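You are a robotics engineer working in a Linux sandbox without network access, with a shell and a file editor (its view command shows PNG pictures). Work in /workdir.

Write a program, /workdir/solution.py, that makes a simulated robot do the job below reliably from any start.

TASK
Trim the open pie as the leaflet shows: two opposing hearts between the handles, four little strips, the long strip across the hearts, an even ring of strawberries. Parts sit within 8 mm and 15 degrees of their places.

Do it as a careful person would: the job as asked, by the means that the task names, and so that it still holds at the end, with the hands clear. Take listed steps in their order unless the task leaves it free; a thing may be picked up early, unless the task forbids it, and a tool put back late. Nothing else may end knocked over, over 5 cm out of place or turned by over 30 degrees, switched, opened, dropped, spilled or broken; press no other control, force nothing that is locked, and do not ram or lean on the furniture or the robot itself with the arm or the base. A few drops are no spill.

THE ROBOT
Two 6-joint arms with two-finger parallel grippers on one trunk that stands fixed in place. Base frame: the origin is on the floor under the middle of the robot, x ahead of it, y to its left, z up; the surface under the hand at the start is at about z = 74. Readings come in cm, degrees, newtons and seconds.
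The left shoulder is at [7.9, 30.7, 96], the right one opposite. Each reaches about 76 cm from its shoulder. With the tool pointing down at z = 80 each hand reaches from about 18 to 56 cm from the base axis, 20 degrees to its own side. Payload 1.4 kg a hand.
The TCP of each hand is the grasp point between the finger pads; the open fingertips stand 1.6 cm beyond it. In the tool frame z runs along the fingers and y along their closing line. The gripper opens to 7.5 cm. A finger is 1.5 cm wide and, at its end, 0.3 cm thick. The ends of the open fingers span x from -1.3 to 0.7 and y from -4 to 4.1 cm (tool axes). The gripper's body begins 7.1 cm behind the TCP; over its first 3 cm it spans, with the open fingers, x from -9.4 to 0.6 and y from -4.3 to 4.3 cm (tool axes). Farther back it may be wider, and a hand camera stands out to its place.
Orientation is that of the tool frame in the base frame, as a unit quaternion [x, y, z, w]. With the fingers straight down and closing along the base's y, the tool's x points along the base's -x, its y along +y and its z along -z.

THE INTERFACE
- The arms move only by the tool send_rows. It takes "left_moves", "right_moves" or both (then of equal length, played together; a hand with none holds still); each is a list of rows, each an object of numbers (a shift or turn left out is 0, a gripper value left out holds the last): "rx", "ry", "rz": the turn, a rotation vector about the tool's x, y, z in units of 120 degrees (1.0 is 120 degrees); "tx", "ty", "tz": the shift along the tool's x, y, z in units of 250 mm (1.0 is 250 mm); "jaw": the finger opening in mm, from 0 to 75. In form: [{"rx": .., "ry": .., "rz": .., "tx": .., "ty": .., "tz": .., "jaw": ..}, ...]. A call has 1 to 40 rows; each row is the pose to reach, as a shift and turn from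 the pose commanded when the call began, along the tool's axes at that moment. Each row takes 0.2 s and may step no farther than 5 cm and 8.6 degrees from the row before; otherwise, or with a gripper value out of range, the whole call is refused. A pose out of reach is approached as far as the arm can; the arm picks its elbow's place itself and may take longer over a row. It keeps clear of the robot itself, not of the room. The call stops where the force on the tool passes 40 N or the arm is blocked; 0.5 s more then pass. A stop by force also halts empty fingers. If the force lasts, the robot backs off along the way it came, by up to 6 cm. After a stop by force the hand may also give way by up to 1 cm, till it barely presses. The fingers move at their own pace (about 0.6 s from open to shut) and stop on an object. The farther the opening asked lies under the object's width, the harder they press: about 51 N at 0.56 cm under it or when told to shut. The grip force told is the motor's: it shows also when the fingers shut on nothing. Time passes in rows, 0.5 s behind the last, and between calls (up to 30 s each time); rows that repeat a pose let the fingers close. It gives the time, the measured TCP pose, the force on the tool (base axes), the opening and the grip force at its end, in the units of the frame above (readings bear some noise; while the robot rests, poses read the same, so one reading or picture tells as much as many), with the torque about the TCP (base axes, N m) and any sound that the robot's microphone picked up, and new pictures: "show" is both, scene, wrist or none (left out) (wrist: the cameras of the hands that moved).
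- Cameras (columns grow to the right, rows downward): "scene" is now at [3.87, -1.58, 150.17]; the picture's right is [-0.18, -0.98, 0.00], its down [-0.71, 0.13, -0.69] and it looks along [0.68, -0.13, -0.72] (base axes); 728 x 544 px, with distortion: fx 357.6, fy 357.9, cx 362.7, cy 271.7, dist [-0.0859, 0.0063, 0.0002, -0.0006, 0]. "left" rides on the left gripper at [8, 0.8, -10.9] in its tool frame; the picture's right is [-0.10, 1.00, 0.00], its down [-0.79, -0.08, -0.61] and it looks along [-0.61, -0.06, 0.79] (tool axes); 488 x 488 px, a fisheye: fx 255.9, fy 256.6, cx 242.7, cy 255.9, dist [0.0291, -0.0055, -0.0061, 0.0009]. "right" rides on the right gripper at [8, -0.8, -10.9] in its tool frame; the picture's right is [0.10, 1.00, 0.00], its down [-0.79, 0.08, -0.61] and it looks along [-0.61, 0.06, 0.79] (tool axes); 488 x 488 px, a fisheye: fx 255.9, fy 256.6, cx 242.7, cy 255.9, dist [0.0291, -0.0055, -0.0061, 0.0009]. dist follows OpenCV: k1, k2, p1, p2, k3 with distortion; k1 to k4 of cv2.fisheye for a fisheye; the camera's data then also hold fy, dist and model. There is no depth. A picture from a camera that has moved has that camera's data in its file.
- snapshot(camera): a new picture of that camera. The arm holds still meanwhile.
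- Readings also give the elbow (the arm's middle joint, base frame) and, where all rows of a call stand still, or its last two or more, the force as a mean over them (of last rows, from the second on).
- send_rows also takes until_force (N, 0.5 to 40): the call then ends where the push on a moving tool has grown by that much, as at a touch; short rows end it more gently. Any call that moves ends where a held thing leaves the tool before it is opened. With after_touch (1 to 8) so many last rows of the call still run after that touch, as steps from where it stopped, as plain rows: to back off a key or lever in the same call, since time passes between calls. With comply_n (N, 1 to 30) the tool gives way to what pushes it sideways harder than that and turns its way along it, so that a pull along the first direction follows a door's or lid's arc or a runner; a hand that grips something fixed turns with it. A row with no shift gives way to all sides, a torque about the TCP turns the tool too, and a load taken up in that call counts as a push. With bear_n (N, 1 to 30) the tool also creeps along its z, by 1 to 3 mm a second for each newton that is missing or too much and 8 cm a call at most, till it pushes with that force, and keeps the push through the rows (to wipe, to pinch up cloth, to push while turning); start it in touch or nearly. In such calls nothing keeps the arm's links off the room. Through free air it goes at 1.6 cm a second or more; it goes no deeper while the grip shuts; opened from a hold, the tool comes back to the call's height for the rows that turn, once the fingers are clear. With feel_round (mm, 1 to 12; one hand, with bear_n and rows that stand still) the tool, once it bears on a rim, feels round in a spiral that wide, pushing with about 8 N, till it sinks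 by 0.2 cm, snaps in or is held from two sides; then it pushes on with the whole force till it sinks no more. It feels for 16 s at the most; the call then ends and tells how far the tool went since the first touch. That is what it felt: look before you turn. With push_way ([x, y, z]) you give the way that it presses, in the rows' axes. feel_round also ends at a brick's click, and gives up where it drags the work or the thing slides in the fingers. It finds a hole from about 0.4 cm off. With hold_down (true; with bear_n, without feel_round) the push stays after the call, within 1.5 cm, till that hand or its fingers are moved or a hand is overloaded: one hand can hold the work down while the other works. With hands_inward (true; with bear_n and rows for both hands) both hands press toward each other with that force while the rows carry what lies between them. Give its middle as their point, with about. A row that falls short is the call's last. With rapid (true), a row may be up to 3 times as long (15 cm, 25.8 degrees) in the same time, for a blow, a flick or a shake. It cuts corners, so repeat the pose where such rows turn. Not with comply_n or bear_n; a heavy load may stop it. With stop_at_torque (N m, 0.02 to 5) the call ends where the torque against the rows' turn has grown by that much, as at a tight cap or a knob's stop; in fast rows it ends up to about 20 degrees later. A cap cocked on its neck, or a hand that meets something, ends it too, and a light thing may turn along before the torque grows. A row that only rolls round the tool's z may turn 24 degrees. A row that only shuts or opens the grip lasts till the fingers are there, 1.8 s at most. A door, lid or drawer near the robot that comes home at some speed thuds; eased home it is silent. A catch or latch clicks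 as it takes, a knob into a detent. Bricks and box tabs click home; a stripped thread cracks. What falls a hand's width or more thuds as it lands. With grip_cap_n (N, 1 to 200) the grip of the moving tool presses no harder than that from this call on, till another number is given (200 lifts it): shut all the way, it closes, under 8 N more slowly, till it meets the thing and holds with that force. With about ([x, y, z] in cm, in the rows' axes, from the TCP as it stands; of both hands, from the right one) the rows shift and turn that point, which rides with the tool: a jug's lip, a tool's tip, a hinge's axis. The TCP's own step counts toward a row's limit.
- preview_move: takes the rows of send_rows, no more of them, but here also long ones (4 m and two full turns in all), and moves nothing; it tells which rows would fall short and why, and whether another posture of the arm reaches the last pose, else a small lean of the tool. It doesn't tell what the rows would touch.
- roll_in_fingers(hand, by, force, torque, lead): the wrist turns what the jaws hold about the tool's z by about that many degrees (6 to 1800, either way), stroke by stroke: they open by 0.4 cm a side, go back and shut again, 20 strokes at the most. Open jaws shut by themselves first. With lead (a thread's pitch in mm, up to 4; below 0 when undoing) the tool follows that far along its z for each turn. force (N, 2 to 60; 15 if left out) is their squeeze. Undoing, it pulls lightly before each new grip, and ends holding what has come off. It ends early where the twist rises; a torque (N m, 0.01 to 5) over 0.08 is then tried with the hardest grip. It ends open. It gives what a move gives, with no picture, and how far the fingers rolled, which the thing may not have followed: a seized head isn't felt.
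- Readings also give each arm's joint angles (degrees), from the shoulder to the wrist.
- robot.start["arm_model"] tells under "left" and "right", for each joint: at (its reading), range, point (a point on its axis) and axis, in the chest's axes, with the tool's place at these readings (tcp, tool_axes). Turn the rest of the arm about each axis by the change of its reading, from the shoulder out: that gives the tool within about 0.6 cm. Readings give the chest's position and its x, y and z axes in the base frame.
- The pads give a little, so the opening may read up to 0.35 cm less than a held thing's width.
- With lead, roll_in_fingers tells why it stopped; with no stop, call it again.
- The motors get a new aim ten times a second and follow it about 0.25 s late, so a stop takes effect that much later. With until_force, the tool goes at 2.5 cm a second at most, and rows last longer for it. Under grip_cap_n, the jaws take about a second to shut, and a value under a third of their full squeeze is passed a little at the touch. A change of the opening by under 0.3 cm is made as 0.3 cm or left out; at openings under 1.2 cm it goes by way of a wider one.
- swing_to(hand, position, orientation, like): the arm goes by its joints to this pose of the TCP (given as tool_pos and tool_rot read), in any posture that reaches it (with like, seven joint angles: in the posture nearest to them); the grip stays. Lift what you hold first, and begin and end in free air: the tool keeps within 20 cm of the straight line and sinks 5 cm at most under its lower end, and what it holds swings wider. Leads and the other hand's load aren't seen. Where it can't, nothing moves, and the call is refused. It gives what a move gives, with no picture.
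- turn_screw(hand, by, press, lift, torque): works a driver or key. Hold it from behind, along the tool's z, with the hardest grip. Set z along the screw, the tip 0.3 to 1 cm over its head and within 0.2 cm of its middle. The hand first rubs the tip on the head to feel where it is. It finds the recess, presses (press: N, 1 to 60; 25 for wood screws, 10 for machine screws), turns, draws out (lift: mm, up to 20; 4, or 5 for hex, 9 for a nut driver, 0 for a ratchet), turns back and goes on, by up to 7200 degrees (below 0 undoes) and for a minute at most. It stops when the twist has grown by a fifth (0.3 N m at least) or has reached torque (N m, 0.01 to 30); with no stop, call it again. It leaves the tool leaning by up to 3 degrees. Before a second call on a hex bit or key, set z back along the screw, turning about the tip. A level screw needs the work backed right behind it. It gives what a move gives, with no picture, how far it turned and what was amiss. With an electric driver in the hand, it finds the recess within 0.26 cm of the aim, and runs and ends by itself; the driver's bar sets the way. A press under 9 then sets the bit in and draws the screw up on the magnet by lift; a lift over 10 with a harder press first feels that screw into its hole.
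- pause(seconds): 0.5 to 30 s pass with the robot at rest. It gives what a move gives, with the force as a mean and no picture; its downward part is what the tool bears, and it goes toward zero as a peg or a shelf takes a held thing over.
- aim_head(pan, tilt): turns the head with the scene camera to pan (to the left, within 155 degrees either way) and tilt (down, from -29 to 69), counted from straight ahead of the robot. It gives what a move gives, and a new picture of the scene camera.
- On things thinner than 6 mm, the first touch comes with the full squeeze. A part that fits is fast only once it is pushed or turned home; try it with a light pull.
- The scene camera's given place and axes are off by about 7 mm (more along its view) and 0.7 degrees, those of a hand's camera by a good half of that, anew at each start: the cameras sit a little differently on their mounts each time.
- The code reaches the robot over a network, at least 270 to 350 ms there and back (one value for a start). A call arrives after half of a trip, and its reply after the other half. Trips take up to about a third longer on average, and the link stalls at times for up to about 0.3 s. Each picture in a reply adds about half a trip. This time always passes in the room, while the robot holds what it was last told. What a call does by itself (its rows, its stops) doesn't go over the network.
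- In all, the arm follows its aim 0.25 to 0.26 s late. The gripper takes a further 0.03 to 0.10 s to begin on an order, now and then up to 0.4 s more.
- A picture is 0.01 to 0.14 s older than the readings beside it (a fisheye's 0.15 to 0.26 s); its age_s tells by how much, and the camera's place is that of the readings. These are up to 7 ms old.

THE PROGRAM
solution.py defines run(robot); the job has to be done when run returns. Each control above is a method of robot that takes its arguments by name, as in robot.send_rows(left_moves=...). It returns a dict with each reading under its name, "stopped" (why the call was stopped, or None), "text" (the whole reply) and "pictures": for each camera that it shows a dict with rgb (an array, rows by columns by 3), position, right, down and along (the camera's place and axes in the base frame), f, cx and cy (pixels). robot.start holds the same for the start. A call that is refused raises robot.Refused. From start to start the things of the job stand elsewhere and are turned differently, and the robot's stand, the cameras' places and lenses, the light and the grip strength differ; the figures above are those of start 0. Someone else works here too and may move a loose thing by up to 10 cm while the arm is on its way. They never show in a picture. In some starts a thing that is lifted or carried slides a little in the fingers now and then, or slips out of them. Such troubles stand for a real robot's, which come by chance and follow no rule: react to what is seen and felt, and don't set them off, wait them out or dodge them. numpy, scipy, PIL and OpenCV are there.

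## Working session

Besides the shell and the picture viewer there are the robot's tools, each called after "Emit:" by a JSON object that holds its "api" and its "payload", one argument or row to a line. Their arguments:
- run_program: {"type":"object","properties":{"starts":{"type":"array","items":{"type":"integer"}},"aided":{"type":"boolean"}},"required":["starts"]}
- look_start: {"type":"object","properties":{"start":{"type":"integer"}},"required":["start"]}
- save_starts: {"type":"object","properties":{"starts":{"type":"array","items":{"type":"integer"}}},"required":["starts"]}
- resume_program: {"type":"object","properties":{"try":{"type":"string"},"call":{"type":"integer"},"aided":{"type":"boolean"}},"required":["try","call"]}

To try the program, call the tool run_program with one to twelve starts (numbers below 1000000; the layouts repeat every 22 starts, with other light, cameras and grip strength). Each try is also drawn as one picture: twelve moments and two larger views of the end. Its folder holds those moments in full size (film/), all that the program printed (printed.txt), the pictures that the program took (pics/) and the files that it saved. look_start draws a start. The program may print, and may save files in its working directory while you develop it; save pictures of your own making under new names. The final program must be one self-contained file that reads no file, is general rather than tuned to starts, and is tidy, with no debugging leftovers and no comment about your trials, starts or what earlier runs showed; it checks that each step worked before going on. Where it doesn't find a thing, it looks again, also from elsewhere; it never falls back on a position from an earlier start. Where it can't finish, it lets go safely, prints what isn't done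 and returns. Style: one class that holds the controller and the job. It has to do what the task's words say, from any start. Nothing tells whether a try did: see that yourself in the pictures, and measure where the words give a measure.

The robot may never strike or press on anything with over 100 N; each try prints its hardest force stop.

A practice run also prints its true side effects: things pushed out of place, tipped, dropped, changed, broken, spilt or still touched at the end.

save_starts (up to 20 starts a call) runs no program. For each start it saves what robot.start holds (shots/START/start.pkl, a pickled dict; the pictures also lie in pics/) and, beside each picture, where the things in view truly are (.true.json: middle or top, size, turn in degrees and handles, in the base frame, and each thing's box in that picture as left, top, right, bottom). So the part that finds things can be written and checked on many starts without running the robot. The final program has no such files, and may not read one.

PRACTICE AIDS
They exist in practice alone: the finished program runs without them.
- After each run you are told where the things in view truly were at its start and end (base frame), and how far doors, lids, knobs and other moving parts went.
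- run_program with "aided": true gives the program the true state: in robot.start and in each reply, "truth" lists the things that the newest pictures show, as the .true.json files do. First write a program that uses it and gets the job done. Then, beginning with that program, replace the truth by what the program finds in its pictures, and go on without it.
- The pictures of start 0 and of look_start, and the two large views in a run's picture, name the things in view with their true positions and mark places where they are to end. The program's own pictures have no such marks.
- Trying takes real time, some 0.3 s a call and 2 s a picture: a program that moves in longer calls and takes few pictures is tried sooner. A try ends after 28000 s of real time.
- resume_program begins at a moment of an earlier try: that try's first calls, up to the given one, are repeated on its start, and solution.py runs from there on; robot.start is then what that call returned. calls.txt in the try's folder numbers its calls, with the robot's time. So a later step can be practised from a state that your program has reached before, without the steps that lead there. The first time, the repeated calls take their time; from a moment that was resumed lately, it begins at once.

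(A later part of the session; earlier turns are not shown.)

Emit:
{"api": "run_program", "payload": {
  "starts": [0,1,2,3,4,6,7,9]
}}

```text
start 0: the program ran to its end; ended at 827 s after 465 calls; force stops 0; side effects: tart bit2 broken; tart berry1 broken; picture: runs/019_start0/film.png
truly, at the start (base frame, cm): thick pastry heart middle [54.6, 26.0, 75.2], turned 99.0 degrees; thick pastry heart middle [51.4, 17.1, 75.2], turned -90.0 degrees; little pastry strip middle [44.4, 29.2, 75.2], turned -12.0 degrees; little pastry strip middle [43.7, 24.5, 75.2], turned -4.0 degrees; little pastry strip middle [42.0, 20.9, 75.2], turned -34.0 degrees; little pastry strip middle [42.4, 15.2, 75.2], turned -4.0 degrees; long pastry strip middle [45.2, 9.7, 75.2], turned -6.0 degrees; hulled strawberry middle [68.6, -54.0, 75.7], turned 51.0 degrees; hulled strawberry middle [37.2, -33.3, 75.7], turned -60.0 degrees; hulled strawberry middle [72.6, -48.3, 75.7], turned 127.0 degrees; hulled strawberry middle [49.0, -51.1, 76.5], turned 86.0 degrees; hulled strawberry middle [28.8, -32.9, 75.7], turned -19.0 degrees; hulled strawberry middle [48.7, -64.0, 75.7], turned 172.0 degrees; hulled strawberry middle [54.9, -43.3, 76.5], turned 178.0 degrees; hulled strawberry middle [71.7, -61.1, 75.7], turned 73.0 degrees; hulled strawberry middle [35.6, -21.1, 75.7], turned -87.0 degrees
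truly, at the end (base frame, cm): thick pastry heart middle [53.8, 24.9, 75.2], turned 98.0 degrees; thick pastry heart middle [53.0, 17.8, 75.2], turned -84.0 degrees; little pastry strip middle [45.6, 30.0, 75.2], turned -9.0 degrees; little pastry strip middle [45.1, 24.7, 75.2], turned -2.0 degrees; little pastry strip middle [43.1, 20.9, 75.2], turned -31.0 degrees; little pastry strip middle [43.9, 17.3, 75.2], turned 0.0 degrees; long pastry strip middle [47.2, 11.7, 75.2], turned -7.0 degrees; hulled strawberry middle [68.6, -54.0, 75.7], turned 51.0 degrees; hulled strawberry middle [37.3, -33.5, 75.7], turned -61.0 degrees; hulled strawberry middle [72.6, -48.3, 75.7], turned 127.0 degrees; hulled strawberry middle [49.0, -51.3, 76.5], turned 90.0 degrees; hulled strawberry middle [28.7, -32.4, 75.7], turned -15.0 degrees; hulled strawberry middle [48.7, -64.0, 75.7], turned 172.0 degrees; hulled strawberry middle [55.2, -42.7, 76.5], turned 178.0 degrees; hulled strawberry middle [71.7, -61.1, 75.7], turned 73.0 degrees; hulled strawberry middle [35.7, -20.9, 75.7], turned -87.0 degrees

start 1: the program ran to its end; ended at 777 s after 403 calls; force stops 0; side effects: none; picture: runs/019_start1/film.png
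truly, at the start (base frame, cm): thick pastry heart middle [54.3, 27.8, 75.2], turned -75.0 degrees; thick pastry heart middle [55.4, 21.5, 75.2], turned -158.0 degrees; little pastry strip middle [45.0, 24.9, 75.2], turned -137.0 degrees; little pastry strip middle [47.2, 22.3, 75.2], turned 27.0 degrees; little pastry strip middle [49.1, 18.0, 75.2], turned 19.0 degrees; little pastry strip middle [49.8, 13.9, 75.2], turned -122.0 degrees; long pastry strip middle [56.3, 10.5, 75.2], turned 25.0 degrees; hulled strawberry middle [48.8, -30.0, 75.2], turned 46.0 degrees; hulled strawberry middle [68.8, -54.7, 75.7], turned 19.0 degrees; hulled strawberry middle [36.8, -33.7, 75.7], turned -103.0 degrees; hulled strawberry middle [73.7, -33.9, 75.7], turned -175.0 degrees; hulled strawberry middle [42.0, -33.0, 75.7], turned -153.0 degrees; hulled strawberry middle [37.5, -26.4, 75.7], turned -39.0 degrees; hulled strawberry middle [51.6, -44.1, 76.5], turned 76.0 degrees; hulled strawberry middle [38.9, -47.5, 75.7], turned 132.0 degrees; hulled strawberry middle [69.2, -35.5, 75.2], turned -89.0 degrees
truly, at the end (base frame, cm): thick pastry heart middle [53.1, 20.9, 75.2], turned -60.0 degrees; thick pastry heart middle [57.9, 21.8, 75.2], turned -156.0 degrees; little pastry strip middle [45.5, 27.6, 75.2], turned -123.0 degrees; little pastry strip middle [48.2, 26.1, 75.2], turned 24.0 degrees; little pastry strip middle [49.8, 16.8, 75.2], turned -16.0 degrees; little pastry strip middle [51.9, 15.0, 75.2], turned -122.0 degrees; long pastry strip middle [58.2, 11.6, 75.2], turned 26.0 degrees; hulled strawberry middle [48.8, -30.0, 75.2], turned 46.0 degrees; hulled strawberry middle [68.8, -54.7, 75.7], turned 19.0 degrees; hulled strawberry middle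 [36.6, -33.0, 75.7], turned -104.0 degrees; hulled strawberry middle [73.7, -33.9, 75.7], turned -175.0 degrees; hulled strawberry middle [42.1, -33.1, 75.7], turned -157.0 degrees; hulled strawberry middle [37.2, -25.8, 75.7], turned -35.0 degrees; hulled strawberry middle [51.6, -44.1, 76.5], turned 76.0 degrees; hulled strawberry middle [39.1, -47.1, 75.7], turned 135.0 degrees; hulled strawberry middle [69.2, -35.5, 75.2], turned -89.0 degrees

start 2: the program ran to its end; ended at 879 s after 489 calls; force stops 0; side effects: tart bit0 broken; tart bit1 broken; tart bit3 broken; picture: runs/019_start2/film.png
truly, at the start (base frame, cm): thick pastry heart middle [54.9, 43.0, 75.2], turned -112.0 degrees; thick pastry heart middle [51.2, 35.6, 75.2], turned -98.0 degrees; little pastry strip middle [46.0, 48.5, 75.2], turned -20.0 degrees; little pastry strip middle [44.7, 44.0, 75.2], turned -12.0 degrees; little pastry strip middle [43.4, 39.4, 75.2], turned -20.0 degrees; little pastry strip middle [42.0, 34.9, 75.2], turned -12.0 degrees; long pastry strip middle [44.1, 29.1, 75.2], turned -14.0 degrees; hulled strawberry middle [70.2, -23.6, 75.7], turned 51.0 degrees; hulled strawberry middle [58.3, -16.9, 76.5], turned -105.0 degrees; hulled strawberry middle [44.3, -8.1, 75.7], turned 87.0 degrees; hulled strawberry middle [39.7, -28.5, 75.7], turned 177.0 degrees; hulled strawberry middle [72.0, -18.4, 75.7], turned -178.0 degrees; hulled strawberry middle [57.5, -47.7, 75.7], turned 7.0 degrees; hulled strawberry middle [43.3, -38.9, 75.7], turned -131.0 degrees; hulled strawberry middle [33.4, -22.1, 75.7], turned 68.0 degrees; hulled strawberry middle [50.3, -17.1, 76.5], turned 162.0 degrees
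truly, at the end (base frame, cm): thick pastry heart middle [54.0, 44.4, 75.2], turned -130.0 degrees; thick pastry heart middle [51.4, 32.5, 75.2], turned -105.0 degrees; little pastry strip middle [46.4, 47.1, 75.2], turned -25.0 degrees; little pastry strip middle [44.8, 43.2, 75.2], turned -19.0 degrees; little pastry strip middle [42.5, 37.8, 75.2], turned -26.0 degrees; little pastry strip middle [41.2, 34.1, 75.2], turned -19.0 degrees; long pastry strip middle [42.6, 28.0, 75.2], turned -19.0 degrees; hulled strawberry middle [70.2, -23.6, 75.7], turned 51.0 degrees; hulled strawberry middle [58.3, -16.9, 76.5], turned -105.0 degrees; hulled strawberry middle [44.1, -7.3, 75.7], turned 83.0 degrees; hulled strawberry middle [39.6, -28.2, 75.7], turned 175.0 degrees; hulled strawberry middle [72.0, -18.4, 75.7], turned -178.0 degrees; hulled strawberry middle [57.5, -47.7, 75.7], turned 7.0 degrees; hulled strawberry middle [43.3, -38.8, 75.7], turned -128.0 degrees; hulled strawberry middle [33.5, -22.1, 75.7], turned 67.0 degrees; hulled strawberry middle [50.3, -17.1, 76.5], turned 162.0 degrees

start 3: the program ran to its end; ended at 956 s after 508 calls; force stops 0; side effects: tart bit1 broken; tart bit3 broken; tart band broken; picture: runs/019_start3/film.png
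truly, at the start (base frame, cm): thick pastry heart middle [57.8, 35.4, 75.2], turned -117.0 degrees; thick pastry heart middle [55.0, 27.5, 75.2], turned -101.0 degrees; little pastry strip middle [50.5, 40.6, 75.2], turned -23.0 degrees; little pastry strip middle [48.9, 36.2, 75.2], turned -15.0 degrees; little pastry strip middle [47.4, 31.7, 75.2], turned -23.0 degrees; little pastry strip middle [45.8, 27.3, 75.2], turned -15.0 degrees; long pastry strip middle [45.5, 20.7, 75.2], turned 133.0 degrees; hulled strawberry middle [52.1, -44.5, 76.5], turned -139.0 degrees; hulled strawberry middle [71.8, -39.6, 75.7], turned 129.0 degrees; hulled strawberry middle [64.5, -40.4, 76.5], turned -166.0 degrees; hulled strawberry middle [72.3, -29.7, 75.7], turned -141.0 degrees; hulled strawberry middle [28.1, -29.7, 75.7], turned -14.0 degrees; hulled strawberry middle [49.7, -51.3, 75.7], turned -38.0 degrees; hulled strawberry middle [38.8, -46.8, 75.7], turned -65.0 degrees; hulled strawberry middle [61.2, -33.6, 76.5], turned -80.0 degrees; hulled strawberry middle [35.5, -38.4, 75.7], turned -142.0 degrees
truly, at the end (base frame, cm): thick pastry heart middle [59.6, 39.9, 75.2], turned -120.0 degrees; thick pastry heart middle [56.7, 31.0, 75.2], turned -105.0 degrees; little pastry strip middle [52.1, 44.5, 75.2], turned -24.0 degrees; little pastry strip middle [50.2, 39.4, 75.2], turned -15.0 degrees; little pastry strip middle [48.9, 35.7, 75.2], turned -24.0 degrees; little pastry strip middle [50.6, 25.3, 75.2], turned -31.0 degrees; long pastry strip middle [46.9, 24.6, 75.2], turned 132.0 degrees; hulled strawberry middle [52.3, -44.6, 76.5], turned -141.0 degrees; hulled strawberry middle [71.8, -39.6, 75.7], turned 129.0 degrees; hulled strawberry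 middle [64.5, -40.5, 76.5], turned -166.0 degrees; hulled strawberry middle [72.3, -29.7, 75.7], turned -141.0 degrees; hulled strawberry middle [27.8, -29.8, 75.7], turned -14.0 degrees; hulled strawberry middle [49.7, -51.3, 75.7], turned -38.0 degrees; hulled strawberry middle [38.4, -47.5, 75.7], turned -70.0 degrees; hulled strawberry middle [61.2, -33.7, 76.5], turned -80.0 degrees; hulled strawberry middle [35.2, -39.0, 75.7], turned -147.0 degrees

start 4: the program ran to its end; ended at 927 s after 502 calls; force stops 0; side effects: tart bit0 broken; tart bit1 broken; tart bit2 broken; tart bit3 broken; tart berry3 broken; picture: runs/019_start4/film.png
truly, at the start (base frame, cm): thick pastry heart middle [63.2, 25.5, 75.2], turned -111.0 degrees; thick pastry heart middle [62.4, 15.6, 75.2], turned 71.0 degrees; little pastry strip middle [55.3, 29.9, 75.2], turned -17.0 degrees; little pastry strip middle [54.3, 25.3, 75.2], turned -9.0 degrees; little pastry strip middle [53.2, 20.7, 75.2], turned -17.0 degrees; little pastry strip middle [52.2, 16.1, 75.2], turned -9.0 degrees; long pastry strip middle [54.6, 10.5, 75.2], turned -11.0 degrees; hulled strawberry middle [51.2, -57.4, 76.5], turned 70.0 degrees; hulled strawberry middle [71.4, -38.2, 75.7], turned -154.0 degrees; hulled strawberry middle [43.8, -51.9, 75.2], turned -111.0 degrees; hulled strawberry middle [38.5, -65.3, 75.7], turned -141.0 degrees; hulled strawberry middle [58.8, -49.2, 76.5], turned -29.0 degrees; hulled strawberry middle [76.6, -40.5, 75.7], turned 167.0 degrees; hulled strawberry middle [43.9, -19.8, 75.7], turned 120.0 degrees; hulled strawberry middle [64.0, -64.2, 75.7], turned -142.0 degrees; hulled strawberry middle [36.9, -46.4, 75.7], turned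 12.0 degrees
truly, at the end (base frame, cm): thick pastry heart middle [62.0, 19.6, 75.2], turned -107.0 degrees; thick pastry heart middle [62.4, 8.9, 75.2], turned 77.0 degrees; little pastry strip middle [54.7, 26.7, 74.5], turned -8.0 degrees; little pastry strip middle [53.6, 20.3, 75.2], turned -6.0 degrees; little pastry strip middle [53.4, 15.0, 75.2], turned -11.0 degrees; little pastry strip middle [52.8, 8.3, 75.2], turned 0.0 degrees; long pastry strip middle [55.5, 2.6, 75.2], turned -2.0 degrees; hulled strawberry middle [51.2, -57.4, 76.5], turned 70.0 degrees; hulled strawberry middle [71.4, -38.2, 75.7], turned -154.0 degrees; hulled strawberry middle [43.8, -51.9, 75.2], turned -111.0 degrees; hulled strawberry middle [37.7, -65.4, 75.7], turned -144.0 degrees; hulled strawberry middle [58.8, -49.2, 76.5], turned -29.0 degrees; hulled strawberry middle [76.6, -40.5, 75.7], turned 167.0 degrees; hulled strawberry middle [43.8, -20.3, 75.7], turned 120.0 degrees; hulled strawberry middle [64.0, -64.2, 75.7], turned -142.0 degrees; hulled strawberry middle [37.1, -46.0, 75.7], turned 16.0 degrees

start 6: the program ran to its end; ended at 926 s after 500 calls; force stops 0; side effects: none; picture: runs/019_start6/film.png
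truly, at the start (base frame, cm): thick pastry heart middle [57.4, 37.6, 75.2], turned -157.0 degrees; thick pastry heart middle [58.3, 28.4, 75.2], turned -87.0 degrees; little pastry strip middle [50.6, 39.9, 75.2], turned -9.0 degrees; little pastry strip middle [50.2, 35.2, 75.2], turned -1.0 degrees; little pastry strip middle [48.2, 32.1, 75.2], turned 0.0 degrees; little pastry strip middle [49.4, 25.9, 75.2], turned -1.0 degrees; long pastry strip middle [52.6, 20.6, 75.2], turned -3.0 degrees; hulled strawberry middle [53.9, -52.8, 75.7], turned 118.0 degrees; hulled strawberry middle [30.2, -37.5, 75.7], turned 61.0 degrees; hulled strawberry middle [32.5, -18.3, 75.7], turned -9.0 degrees; hulled strawberry middle [52.4, -42.4, 76.5], turned 147.0 degrees; hulled strawberry middle [76.8, -32.5, 75.7], turned -138.0 degrees; hulled strawberry middle [77.5, -26.8, 75.7], turned -138.0 degrees; hulled strawberry middle [65.1, -27.6, 76.5], turned -54.0 degrees; hulled strawberry middle [39.9, -19.5, 75.7], turned -160.0 degrees; hulled strawberry middle [71.1, -36.5, 75.7], turned 151.0 degrees
truly, at the end (base frame, cm): thick pastry heart middle [58.1, 37.4, 75.2], turned -164.0 degrees; thick pastry heart middle [58.2, 26.3, 75.2], turned -83.0 degrees; little pastry strip middle [50.8, 39.1, 75.2], turned -8.0 degrees; little pastry strip middle [50.4, 34.8, 75.2], turned -12.0 degrees; little pastry strip middle [48.6, 31.9, 75.2], turned -1.0 degrees; little pastry strip middle [49.9, 20.8, 75.2], turned 3.0 degrees; long pastry strip middle [53.3, 18.4, 75.2], turned 6.0 degrees; hulled strawberry middle [53.9, -52.8, 75.7], turned 118.0 degrees; hulled strawberry middle [30.1, -37.5, 75.7], turned 60.0 degrees; hulled strawberry middle [32.4,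 -18.5, 75.7], turned -6.0 degrees; hulled strawberry middle [52.4, -42.4, 76.5], turned 147.0 degrees; hulled strawberry middle [76.8, -32.5, 75.7], turned -138.0 degrees; hulled strawberry middle [77.5, -26.8, 75.7], turned -138.0 degrees; hulled strawberry middle [65.1, -27.6, 76.5], turned -54.0 degrees; hulled strawberry middle [39.8, -19.4, 75.7], turned -159.0 degrees; hulled strawberry middle [71.1, -36.5, 75.7], turned 151.0 degrees

start 7: the program ran to its end; ended at 947 s after 514 calls; force stops 0; side effects: tart bit0 broken; tart bit1 broken; tart bit2 broken; tart berry4 broken; picture: runs/019_start7/film.png
truly, at the start (base frame, cm): thick pastry heart middle [57.1, 29.7, 75.2], turned -47.0 degrees; thick pastry heart middle [54.3, 22.6, 75.2], turned -88.0 degrees; little pastry strip middle [46.9, 34.4, 75.2], turned -10.0 degrees; little pastry strip middle [46.4, 29.7, 75.2], turned -2.0 degrees; little pastry strip middle [44.6, 25.4, 75.2], turned 141.0 degrees; little pastry strip middle [45.3, 20.4, 75.2], turned -2.0 degrees; long pastry strip middle [48.4, 15.0, 75.2], turned -4.0 degrees; hulled strawberry middle [67.3, -51.7, 75.7], turned 14.0 degrees; hulled strawberry middle [77.7, -37.9, 75.7], turned -135.0 degrees; hulled strawberry middle [32.0, -52.6, 75.7], turned 6.0 degrees; hulled strawberry middle [74.4, -29.2, 75.7], turned 15.0 degrees; hulled strawberry middle [41.2, -51.6, 75.7], turned -8.0 degrees; hulled strawberry middle [57.6, -61.3, 75.7], turned -56.0 degrees; hulled strawberry middle [58.5, -30.0, 76.5], turned 92.0 degrees; hulled strawberry middle [49.4, -49.9, 76.5], turned 47.0 degrees; hulled strawberry middle [54.1, -35.7, 76.5], turned -156.0 degrees
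truly, at the end (base frame, cm): thick pastry heart middle [55.8, 21.9, 75.2], turned -36.0 degrees; thick pastry heart middle [53.6, 13.7, 75.2], turned -74.0 degrees; little pastry strip middle [45.0, 26.8, 75.2], turned 7.0 degrees; little pastry strip middle [44.9, 23.6, 75.2], turned 6.0 degrees; little pastry strip middle [44.7, 17.0, 75.2], turned 149.0 degrees; little pastry strip middle [45.5, 12.0, 75.2], turned 5.0 degrees; long pastry strip middle [49.1, 10.2, 75.2], turned 3.0 degrees; hulled strawberry middle [67.5, -51.9, 75.7], turned 16.0 degrees; hulled strawberry middle [77.7, -37.9, 75.7], turned -135.0 degrees; hulled strawberry middle [32.3, -52.3, 75.7], turned 4.0 degrees; hulled strawberry middle [74.4, -29.2, 75.7], turned 15.0 degrees; hulled strawberry middle [41.4, -51.0, 75.7], turned -14.0 degrees; hulled strawberry middle [57.4, -62.3, 75.7], turned -51.0 degrees; hulled strawberry middle [58.5, -30.0, 76.5], turned 92.0 degrees; hulled strawberry middle [49.4, -49.9, 76.5], turned 47.0 degrees; hulled strawberry middle [54.1, -35.7, 76.5], turned -156.0 degrees

start 9: the program ran to its end; ended at 910 s after 504 calls; force stops 0; side effects: none; picture: runs/019_start9/film.png
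truly, at the start (base frame, cm): thick pastry heart middle [62.0, 24.7, 75.2], turned -44.0 degrees; thick pastry heart middle [60.8, 15.6, 75.2], turned -79.0 degrees; little pastry strip middle [51.5, 25.9, 75.2], turned -1.0 degrees; little pastry strip middle [51.8, 21.3, 75.2], turned 7.0 degrees; little pastry strip middle [52.1, 16.6, 75.2], turned -1.0 degrees; little pastry strip middle [52.4, 11.9, 75.2], turned 7.0 degrees; long pastry strip middle [56.3, 7.1, 75.2], turned 5.0 degrees; hulled strawberry middle [51.6, -46.4, 76.5], turned -52.0 degrees; hulled strawberry middle [40.9, -40.5, 75.7], turned -170.0 degrees; hulled strawberry middle [38.1, -20.7, 75.7], turned 27.0 degrees; hulled strawberry middle [71.2, -55.3, 75.7], turned 48.0 degrees; hulled strawberry middle [79.3, -40.0, 75.7], turned -17.0 degrees; hulled strawberry middle [40.9, -29.6, 75.7], turned -18.0 degrees; hulled strawberry middle [61.3, -56.4, 76.5], turned -58.0 degrees; hulled strawberry middle [37.6, -58.4, 75.7], turned -76.0 degrees; hulled strawberry middle [43.5, -51.6, 75.2], turned -84.0 degrees
truly, at the end (base frame, cm): thick pastry heart middle [63.0, 23.8, 75.2], turned -26.0 degrees; thick pastry heart middle [61.5, 17.1, 75.2], turned -74.0 degrees; little pastry strip middle [51.6, 26.4, 75.2], turned 3.0 degrees; little pastry strip middle [52.3, 22.6, 75.2], turned 10.0 degrees; little pastry strip middle [52.9, 18.9, 75.2], turned 1.0 degrees; little pastry strip middle [53.1, 14.1, 75.2], turned 9.0 degrees; long pastry strip middle [57.9, 7.6, 75.2], turned 13.0 degrees; hulled strawberry middle [51.6, -46.4, 76.5], turned -52.0 degrees; hulled strawberry middle [40.6, -41.1, 75.7], turned -175.0 degrees; hulled strawberry middle [37.8, -20.4, 75.7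], turned 32.0 degrees; hulled strawberry middle [71.2, -55.3, 75.7], turned 48.0 degrees; hulled strawberry middle [79.3, -40.0, 75.7], turned -17.0 degrees; hulled strawberry middle [40.9, -29.7, 75.7], turned -17.0 degrees; hulled strawberry middle [61.3, -56.4, 76.5], turned -58.0 degrees; hulled strawberry middle [38.2, -57.8, 75.7], turned -77.0 degrees; hulled strawberry middle [43.5, -51.6, 75.2], turned -84.0 degrees
```

```bash
cd /workdir; for s in 0 1 2 3 4 6 7 9; do grep -h GRIP runs/019_start$s/log.txt | sed "s/^.*GRIP/s$s/; s/little_strip[0-9]*/ls/; s/long_strip[0-9]*/L/; s/berry[0-9]*/B/; s/heart[0-9]/H/"; done | sort -k3,3 -k2,2 | awk '{printf "%s %s %s %s%s:",$1,$2,$3,$4,$5; for(i=6;i<=NF;i++){split($i,a,"~"); split(a[1],b,"/"); split(a[2],c,"/"); d=b[1]-c[1]; x=$i; if(!(d>0.06||d<-0.06||b[2]-c[2]>2.5)) x=a[1]; gsub(/\./,"",x); printf " %s",x} print ""}' > tmp/g.txt; grep -v " B " tmp/g.txt
```

```text
s7 cap1 H 57,23l: 392/55 418/16 429/08~356/03 418/08 418/12 411/08 411/11 414/20 416/15 418/14 418/12
s1 cap2 H 55,27l: 430/14SLIP~000/163 000/44 000/125 000/38 000/49 000/204 000/33 000/137 000/191 000/01 000/231
s2 cap2 H 57,43l: 372/54 406/15 372/25 413/10~372/39 415/12~372/47 413/11~406/16 418/13~374/43 379/61 403/33 415/18 418/14
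s3 cap2 H 56,26l: 400/45 408/14 403/19 416/13~374/44 408/15 395/74~386/27 414/131~374/47 395/89~384/37 395/93~382/35 373/73 400/09~371/50
s4 cap2 H 63,16l: 408/130~370/46 410/14~367/48 413/111~384/33 408/12~365/54 408/12~401/20 372/166~350/63 389/96~377/25 389/53~382/27 370/63 382/75~372/31 396/121~379/22
s6 cap2 H 59,37l: 411/18 408/16 385/71~380/45 413/12 416/14 419/15 419/11~351/63 413/16 416/16 419/14 419/15
s9 cap2 H 62,16l: 412/11 406/16 409/12 412/13~372/52 415/12~378/37 412/19~381/45 412/12 375/67~344/66 388/15 384/20 388/15
s0 cap3.2 H 56,26l: 388/70~381/44 405/84~381/43 391/83~381/44 405/111~384/40 364/113~360/67 388/80~381/35 405/98~381/39 391/77~381/44 377/64 405/120~388/44 401/106~388/37
s1 cap3.2 H 53,23l: 403/108~381/38 388/39 374/73~367/52 403/107~378/42 399/96~385/32 395/96~381/29 392/78~381/29 388/57~385/31 406/93~381/33 381/84~371/47 388/85~381/42
s2 cap3.2 H 54,33l: 389/95~377/36 396/86~384/31 386/41 391/68~384/31 391/72~384/36 386/51 384/40 386/65~379/36 389/93~379/36 389/48 386/42
s3 cap3.2 H 59,34l: 387/76~381/35 392/98~381/34 387/80~379/41 390/113~378/37 390/109~378/35 387/38 392/127~374/41 390/74~382/34 394/117~373/42 390/72~382/36 384/42
s4 cap3.2 H 64,26l: 391/107~377/30 394/76~384/28 410/118~382/28 403/104~382/41 389/87~379/31 406/18 403/105~384/28 398/107~382/24 396/113~382/27 403/90~382/29 362/120~348/70
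s6 cap3.2 H 60,27l: 385/71~380/44 403/103~382/46 387/72~382/46 374/65 393/74~385/33 377/168~346/61 385/123~369/36 377/85~369/42 380/95~369/43 382/106~369/44 377/81~369/43
s9 cap3.2 H 63,25l: 372/107~363/73 406/112~381/36 391/94~381/45 406/97~384/48 394/99~384/44 397/166~375/54 397/98~388/43 391/61 394/74~388/44 397/119~369/73 415/143~388/46
s0 pos0.25 H 54,19l: 398/00! 388/25! 398/15 384/25! 398/12 388/23! 384/16! 398/12 388/23! 388/16! 391/20!
s7 pos0.25 H 60,30l: 396/24! 394/21! 389/31! 396/21! 398/14! 403/17 387/28! 403/19 387/26! 403/16 387/21!
s1 pos0.13 L 59,11l: 094/32 094/41 094/31 094/26 098/27! 101/22 101/00 101/01 101/01 101/00 101/00
s2 pos0.13 L 45,28l: 101/22 101/01 101/08 103/08 091/12 098/06 101/13 101/06 103/01 091/22 098/01
s3 pos0.13 L 50,21l: 099/26 125/01~091/19 125/01~094/13 091/21 101/00 102/04 070/146~101/05 094/01 090/00 099/00 099/01
s4 pos0.13 L 56,4l: 096/31 096/24! 098/25! 098/17 098/01 098/01 098/00 096/00 091/08 101/00 101/01
s6 pos0.13 L 55,18l: 101/22 075/130~096/14 091/18 101/01 101/01 101/00 101/02 101/01 099/03 099/00 099/02
s7 pos0.13 L 52,11l: 125/02~097/20 092/17 123/01~095/10 073/133~101/00 099/00 097/11 095/12 073/136~101/01 099/00 097/11 092/14
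s9 pos0.13 L 58,11l: 096/01 096/00 090/00 099/01 096/00 093/01 102/01 102/01 102/00 102/01 102/00
s0 pos0.16 L 48,12l: 095/48! 095/46! 095/39 099/37 126/01~095/20 092/27 102/01 102/11 088/24 099/08 068/150~099/01
s0 cap1 ls 47,27l: 129/25 218/06~000/01 000/340 136/15 218/10 248/11 133/17 136/22 133/18 136/14 133/19
s1 cap1 ls 49,26l: 126/24 129/20 129/17 133/12 133/16 133/12 136/09 136/03 123/33 126/18 129/11
s2 cap1 ls 45,39l: 139/15 130/15 132/13 134/12 139/17 125/24 139/24 125/24 130/18 134/20 139/19
s3 cap1 ls 50,35l: 134/07 130/19 222/09 253/10 130/26 134/20 158/10 162/07 253/14 138/08 189/07
s4 cap1 ls 54,21l: 132/17 134/15 137/06~096/110 055/58 041/532~058/56 043/521~058/50 043/528~055/53 058/61 043/538~058/54 041/530~058/62 041/524~055/53
s6 cap1 ls 52,39l: 125/31 122/43 127/21 133/14 135/19 130/22 133/17 135/19 135/11 130/21 133/18
s7 cap1 ls 49,17l: 134/11 134/08 130/24 132/17 136/20 130/22 132/17 134/18 136/14 130/19 134/22
s9 cap1 ls 53,29l: 130/20 124/35 130/23 133/15 127/29 124/36 130/24 124/36 130/19 133/15 127/24
s0 pos0.12 ls 45,22l: 133/22 119/52 133/19 116/65 133/16 116/63 126/00 126/02 126/08 122/02 122/01
s2 pos0.12 ls 44,35l: 132/00 132/02 132/00 132/04 130/03 132/07 132/02 132/02 134/10 125/03 127/11
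s3 pos0.12 ls 45,27l: 128/01 128/00 128/01 128/00 128/01 128/00 128/00 128/01 128/01 128/01 128/01
s4 pos0.12 ls 53,9l: 130/25 118/41 130/15 115/49 130/21! 125/01 125/01 125/01 125/01 125/00 125/00
s6 pos0.12 ls 50,32l: 130/27! 133/15 127/26 130/21 117/61 130/21 117/74 130/18 117/61 130/20 117/66
s7 pos0.12 ls 49,30l: 117/54 130/20 125/00 123/01 132/00 132/01 130/01 128/01 125/00 123/00 132/00
s9 pos0.12 ls 54,15l: 130/20! 130/19 118/63 130/19 118/71 130/20 118/61 130/09 118/61 130/14 118/60
s0 pos0.16 ls 45,18l: 126/32 119/60! 116/65 116/66 116/66 116/70! 116/75 119/55 116/57 116/73 116/60
s2 pos0.16 ls 48,44l: 125/27! 115/54 115/61 127/01! 127/00 127/01 127/01 127/00 127/00 127/01 127/01
s3 pos0.16 ls 52,24l: 125/32! 115/62 114/69 126/01 126/01 125/00 123/00 122/00 120/00 118/02 128/01
s4 pos0.16 ls 55,28l: 115/58 127/07! 127/01 127/00 125/00 125/00 125/01 122/01 120/01 122/05 120/00
s6 pos0.16 ls 50,30l: 127/32 117/67! 117/72 117/73 117/65! 117/77 117/62! 117/68! 117/62 117/63 117/69
s7 pos0.16 ls 47,21l: 128/21 117/58 117/60 117/56 117/70 117/61 117/51 117/59 114/63 121/14! 121/01
s9 pos0.16 ls 54,10l: 127/00 127/00 127/00 127/01 127/04 127/00 127/01 127/01 127/01 127/00 124/00
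s1 pos10.16 ls 51,17l: 129/21 115/59 115/60! 115/66 115/77 126/17 115/67 115/79 126/16 115/63 112/70
s2 pos10.16 ls 49,48l: 115/52 115/64 127/00! 120/00 122/00 122/01 122/01 125/01 125/00 125/00 125/01
s3 pos10.16 ls 52,39l: 115/58 115/62! 115/67! 126/01 130/01 118/00 118/01 118/01 128/00 128/01 128/02
s4 pos10.16 ls 54,21l: 125/27! 115/52 115/61 127/15 115/56 115/60 127/01! 127/01 127/00 127/00 127/00
s6 pos10.16 ls 51,23l: 117/73 117/71 117/73 117/72 117/76 117/72 117/73 117/74 117/76 117/74! 125/33
s7 pos10.16 ls 50,35l: 125/28! 114/75 128/22 125/31! 084/231~121/01 121/01 121/00 121/00 121/00 121/00 121/00
s9 pos10.16 ls 53,20l: 115/75! 115/78! 115/69 115/77 115/76 115/70 127/31 118/76 115/69 115/70 115/75
```

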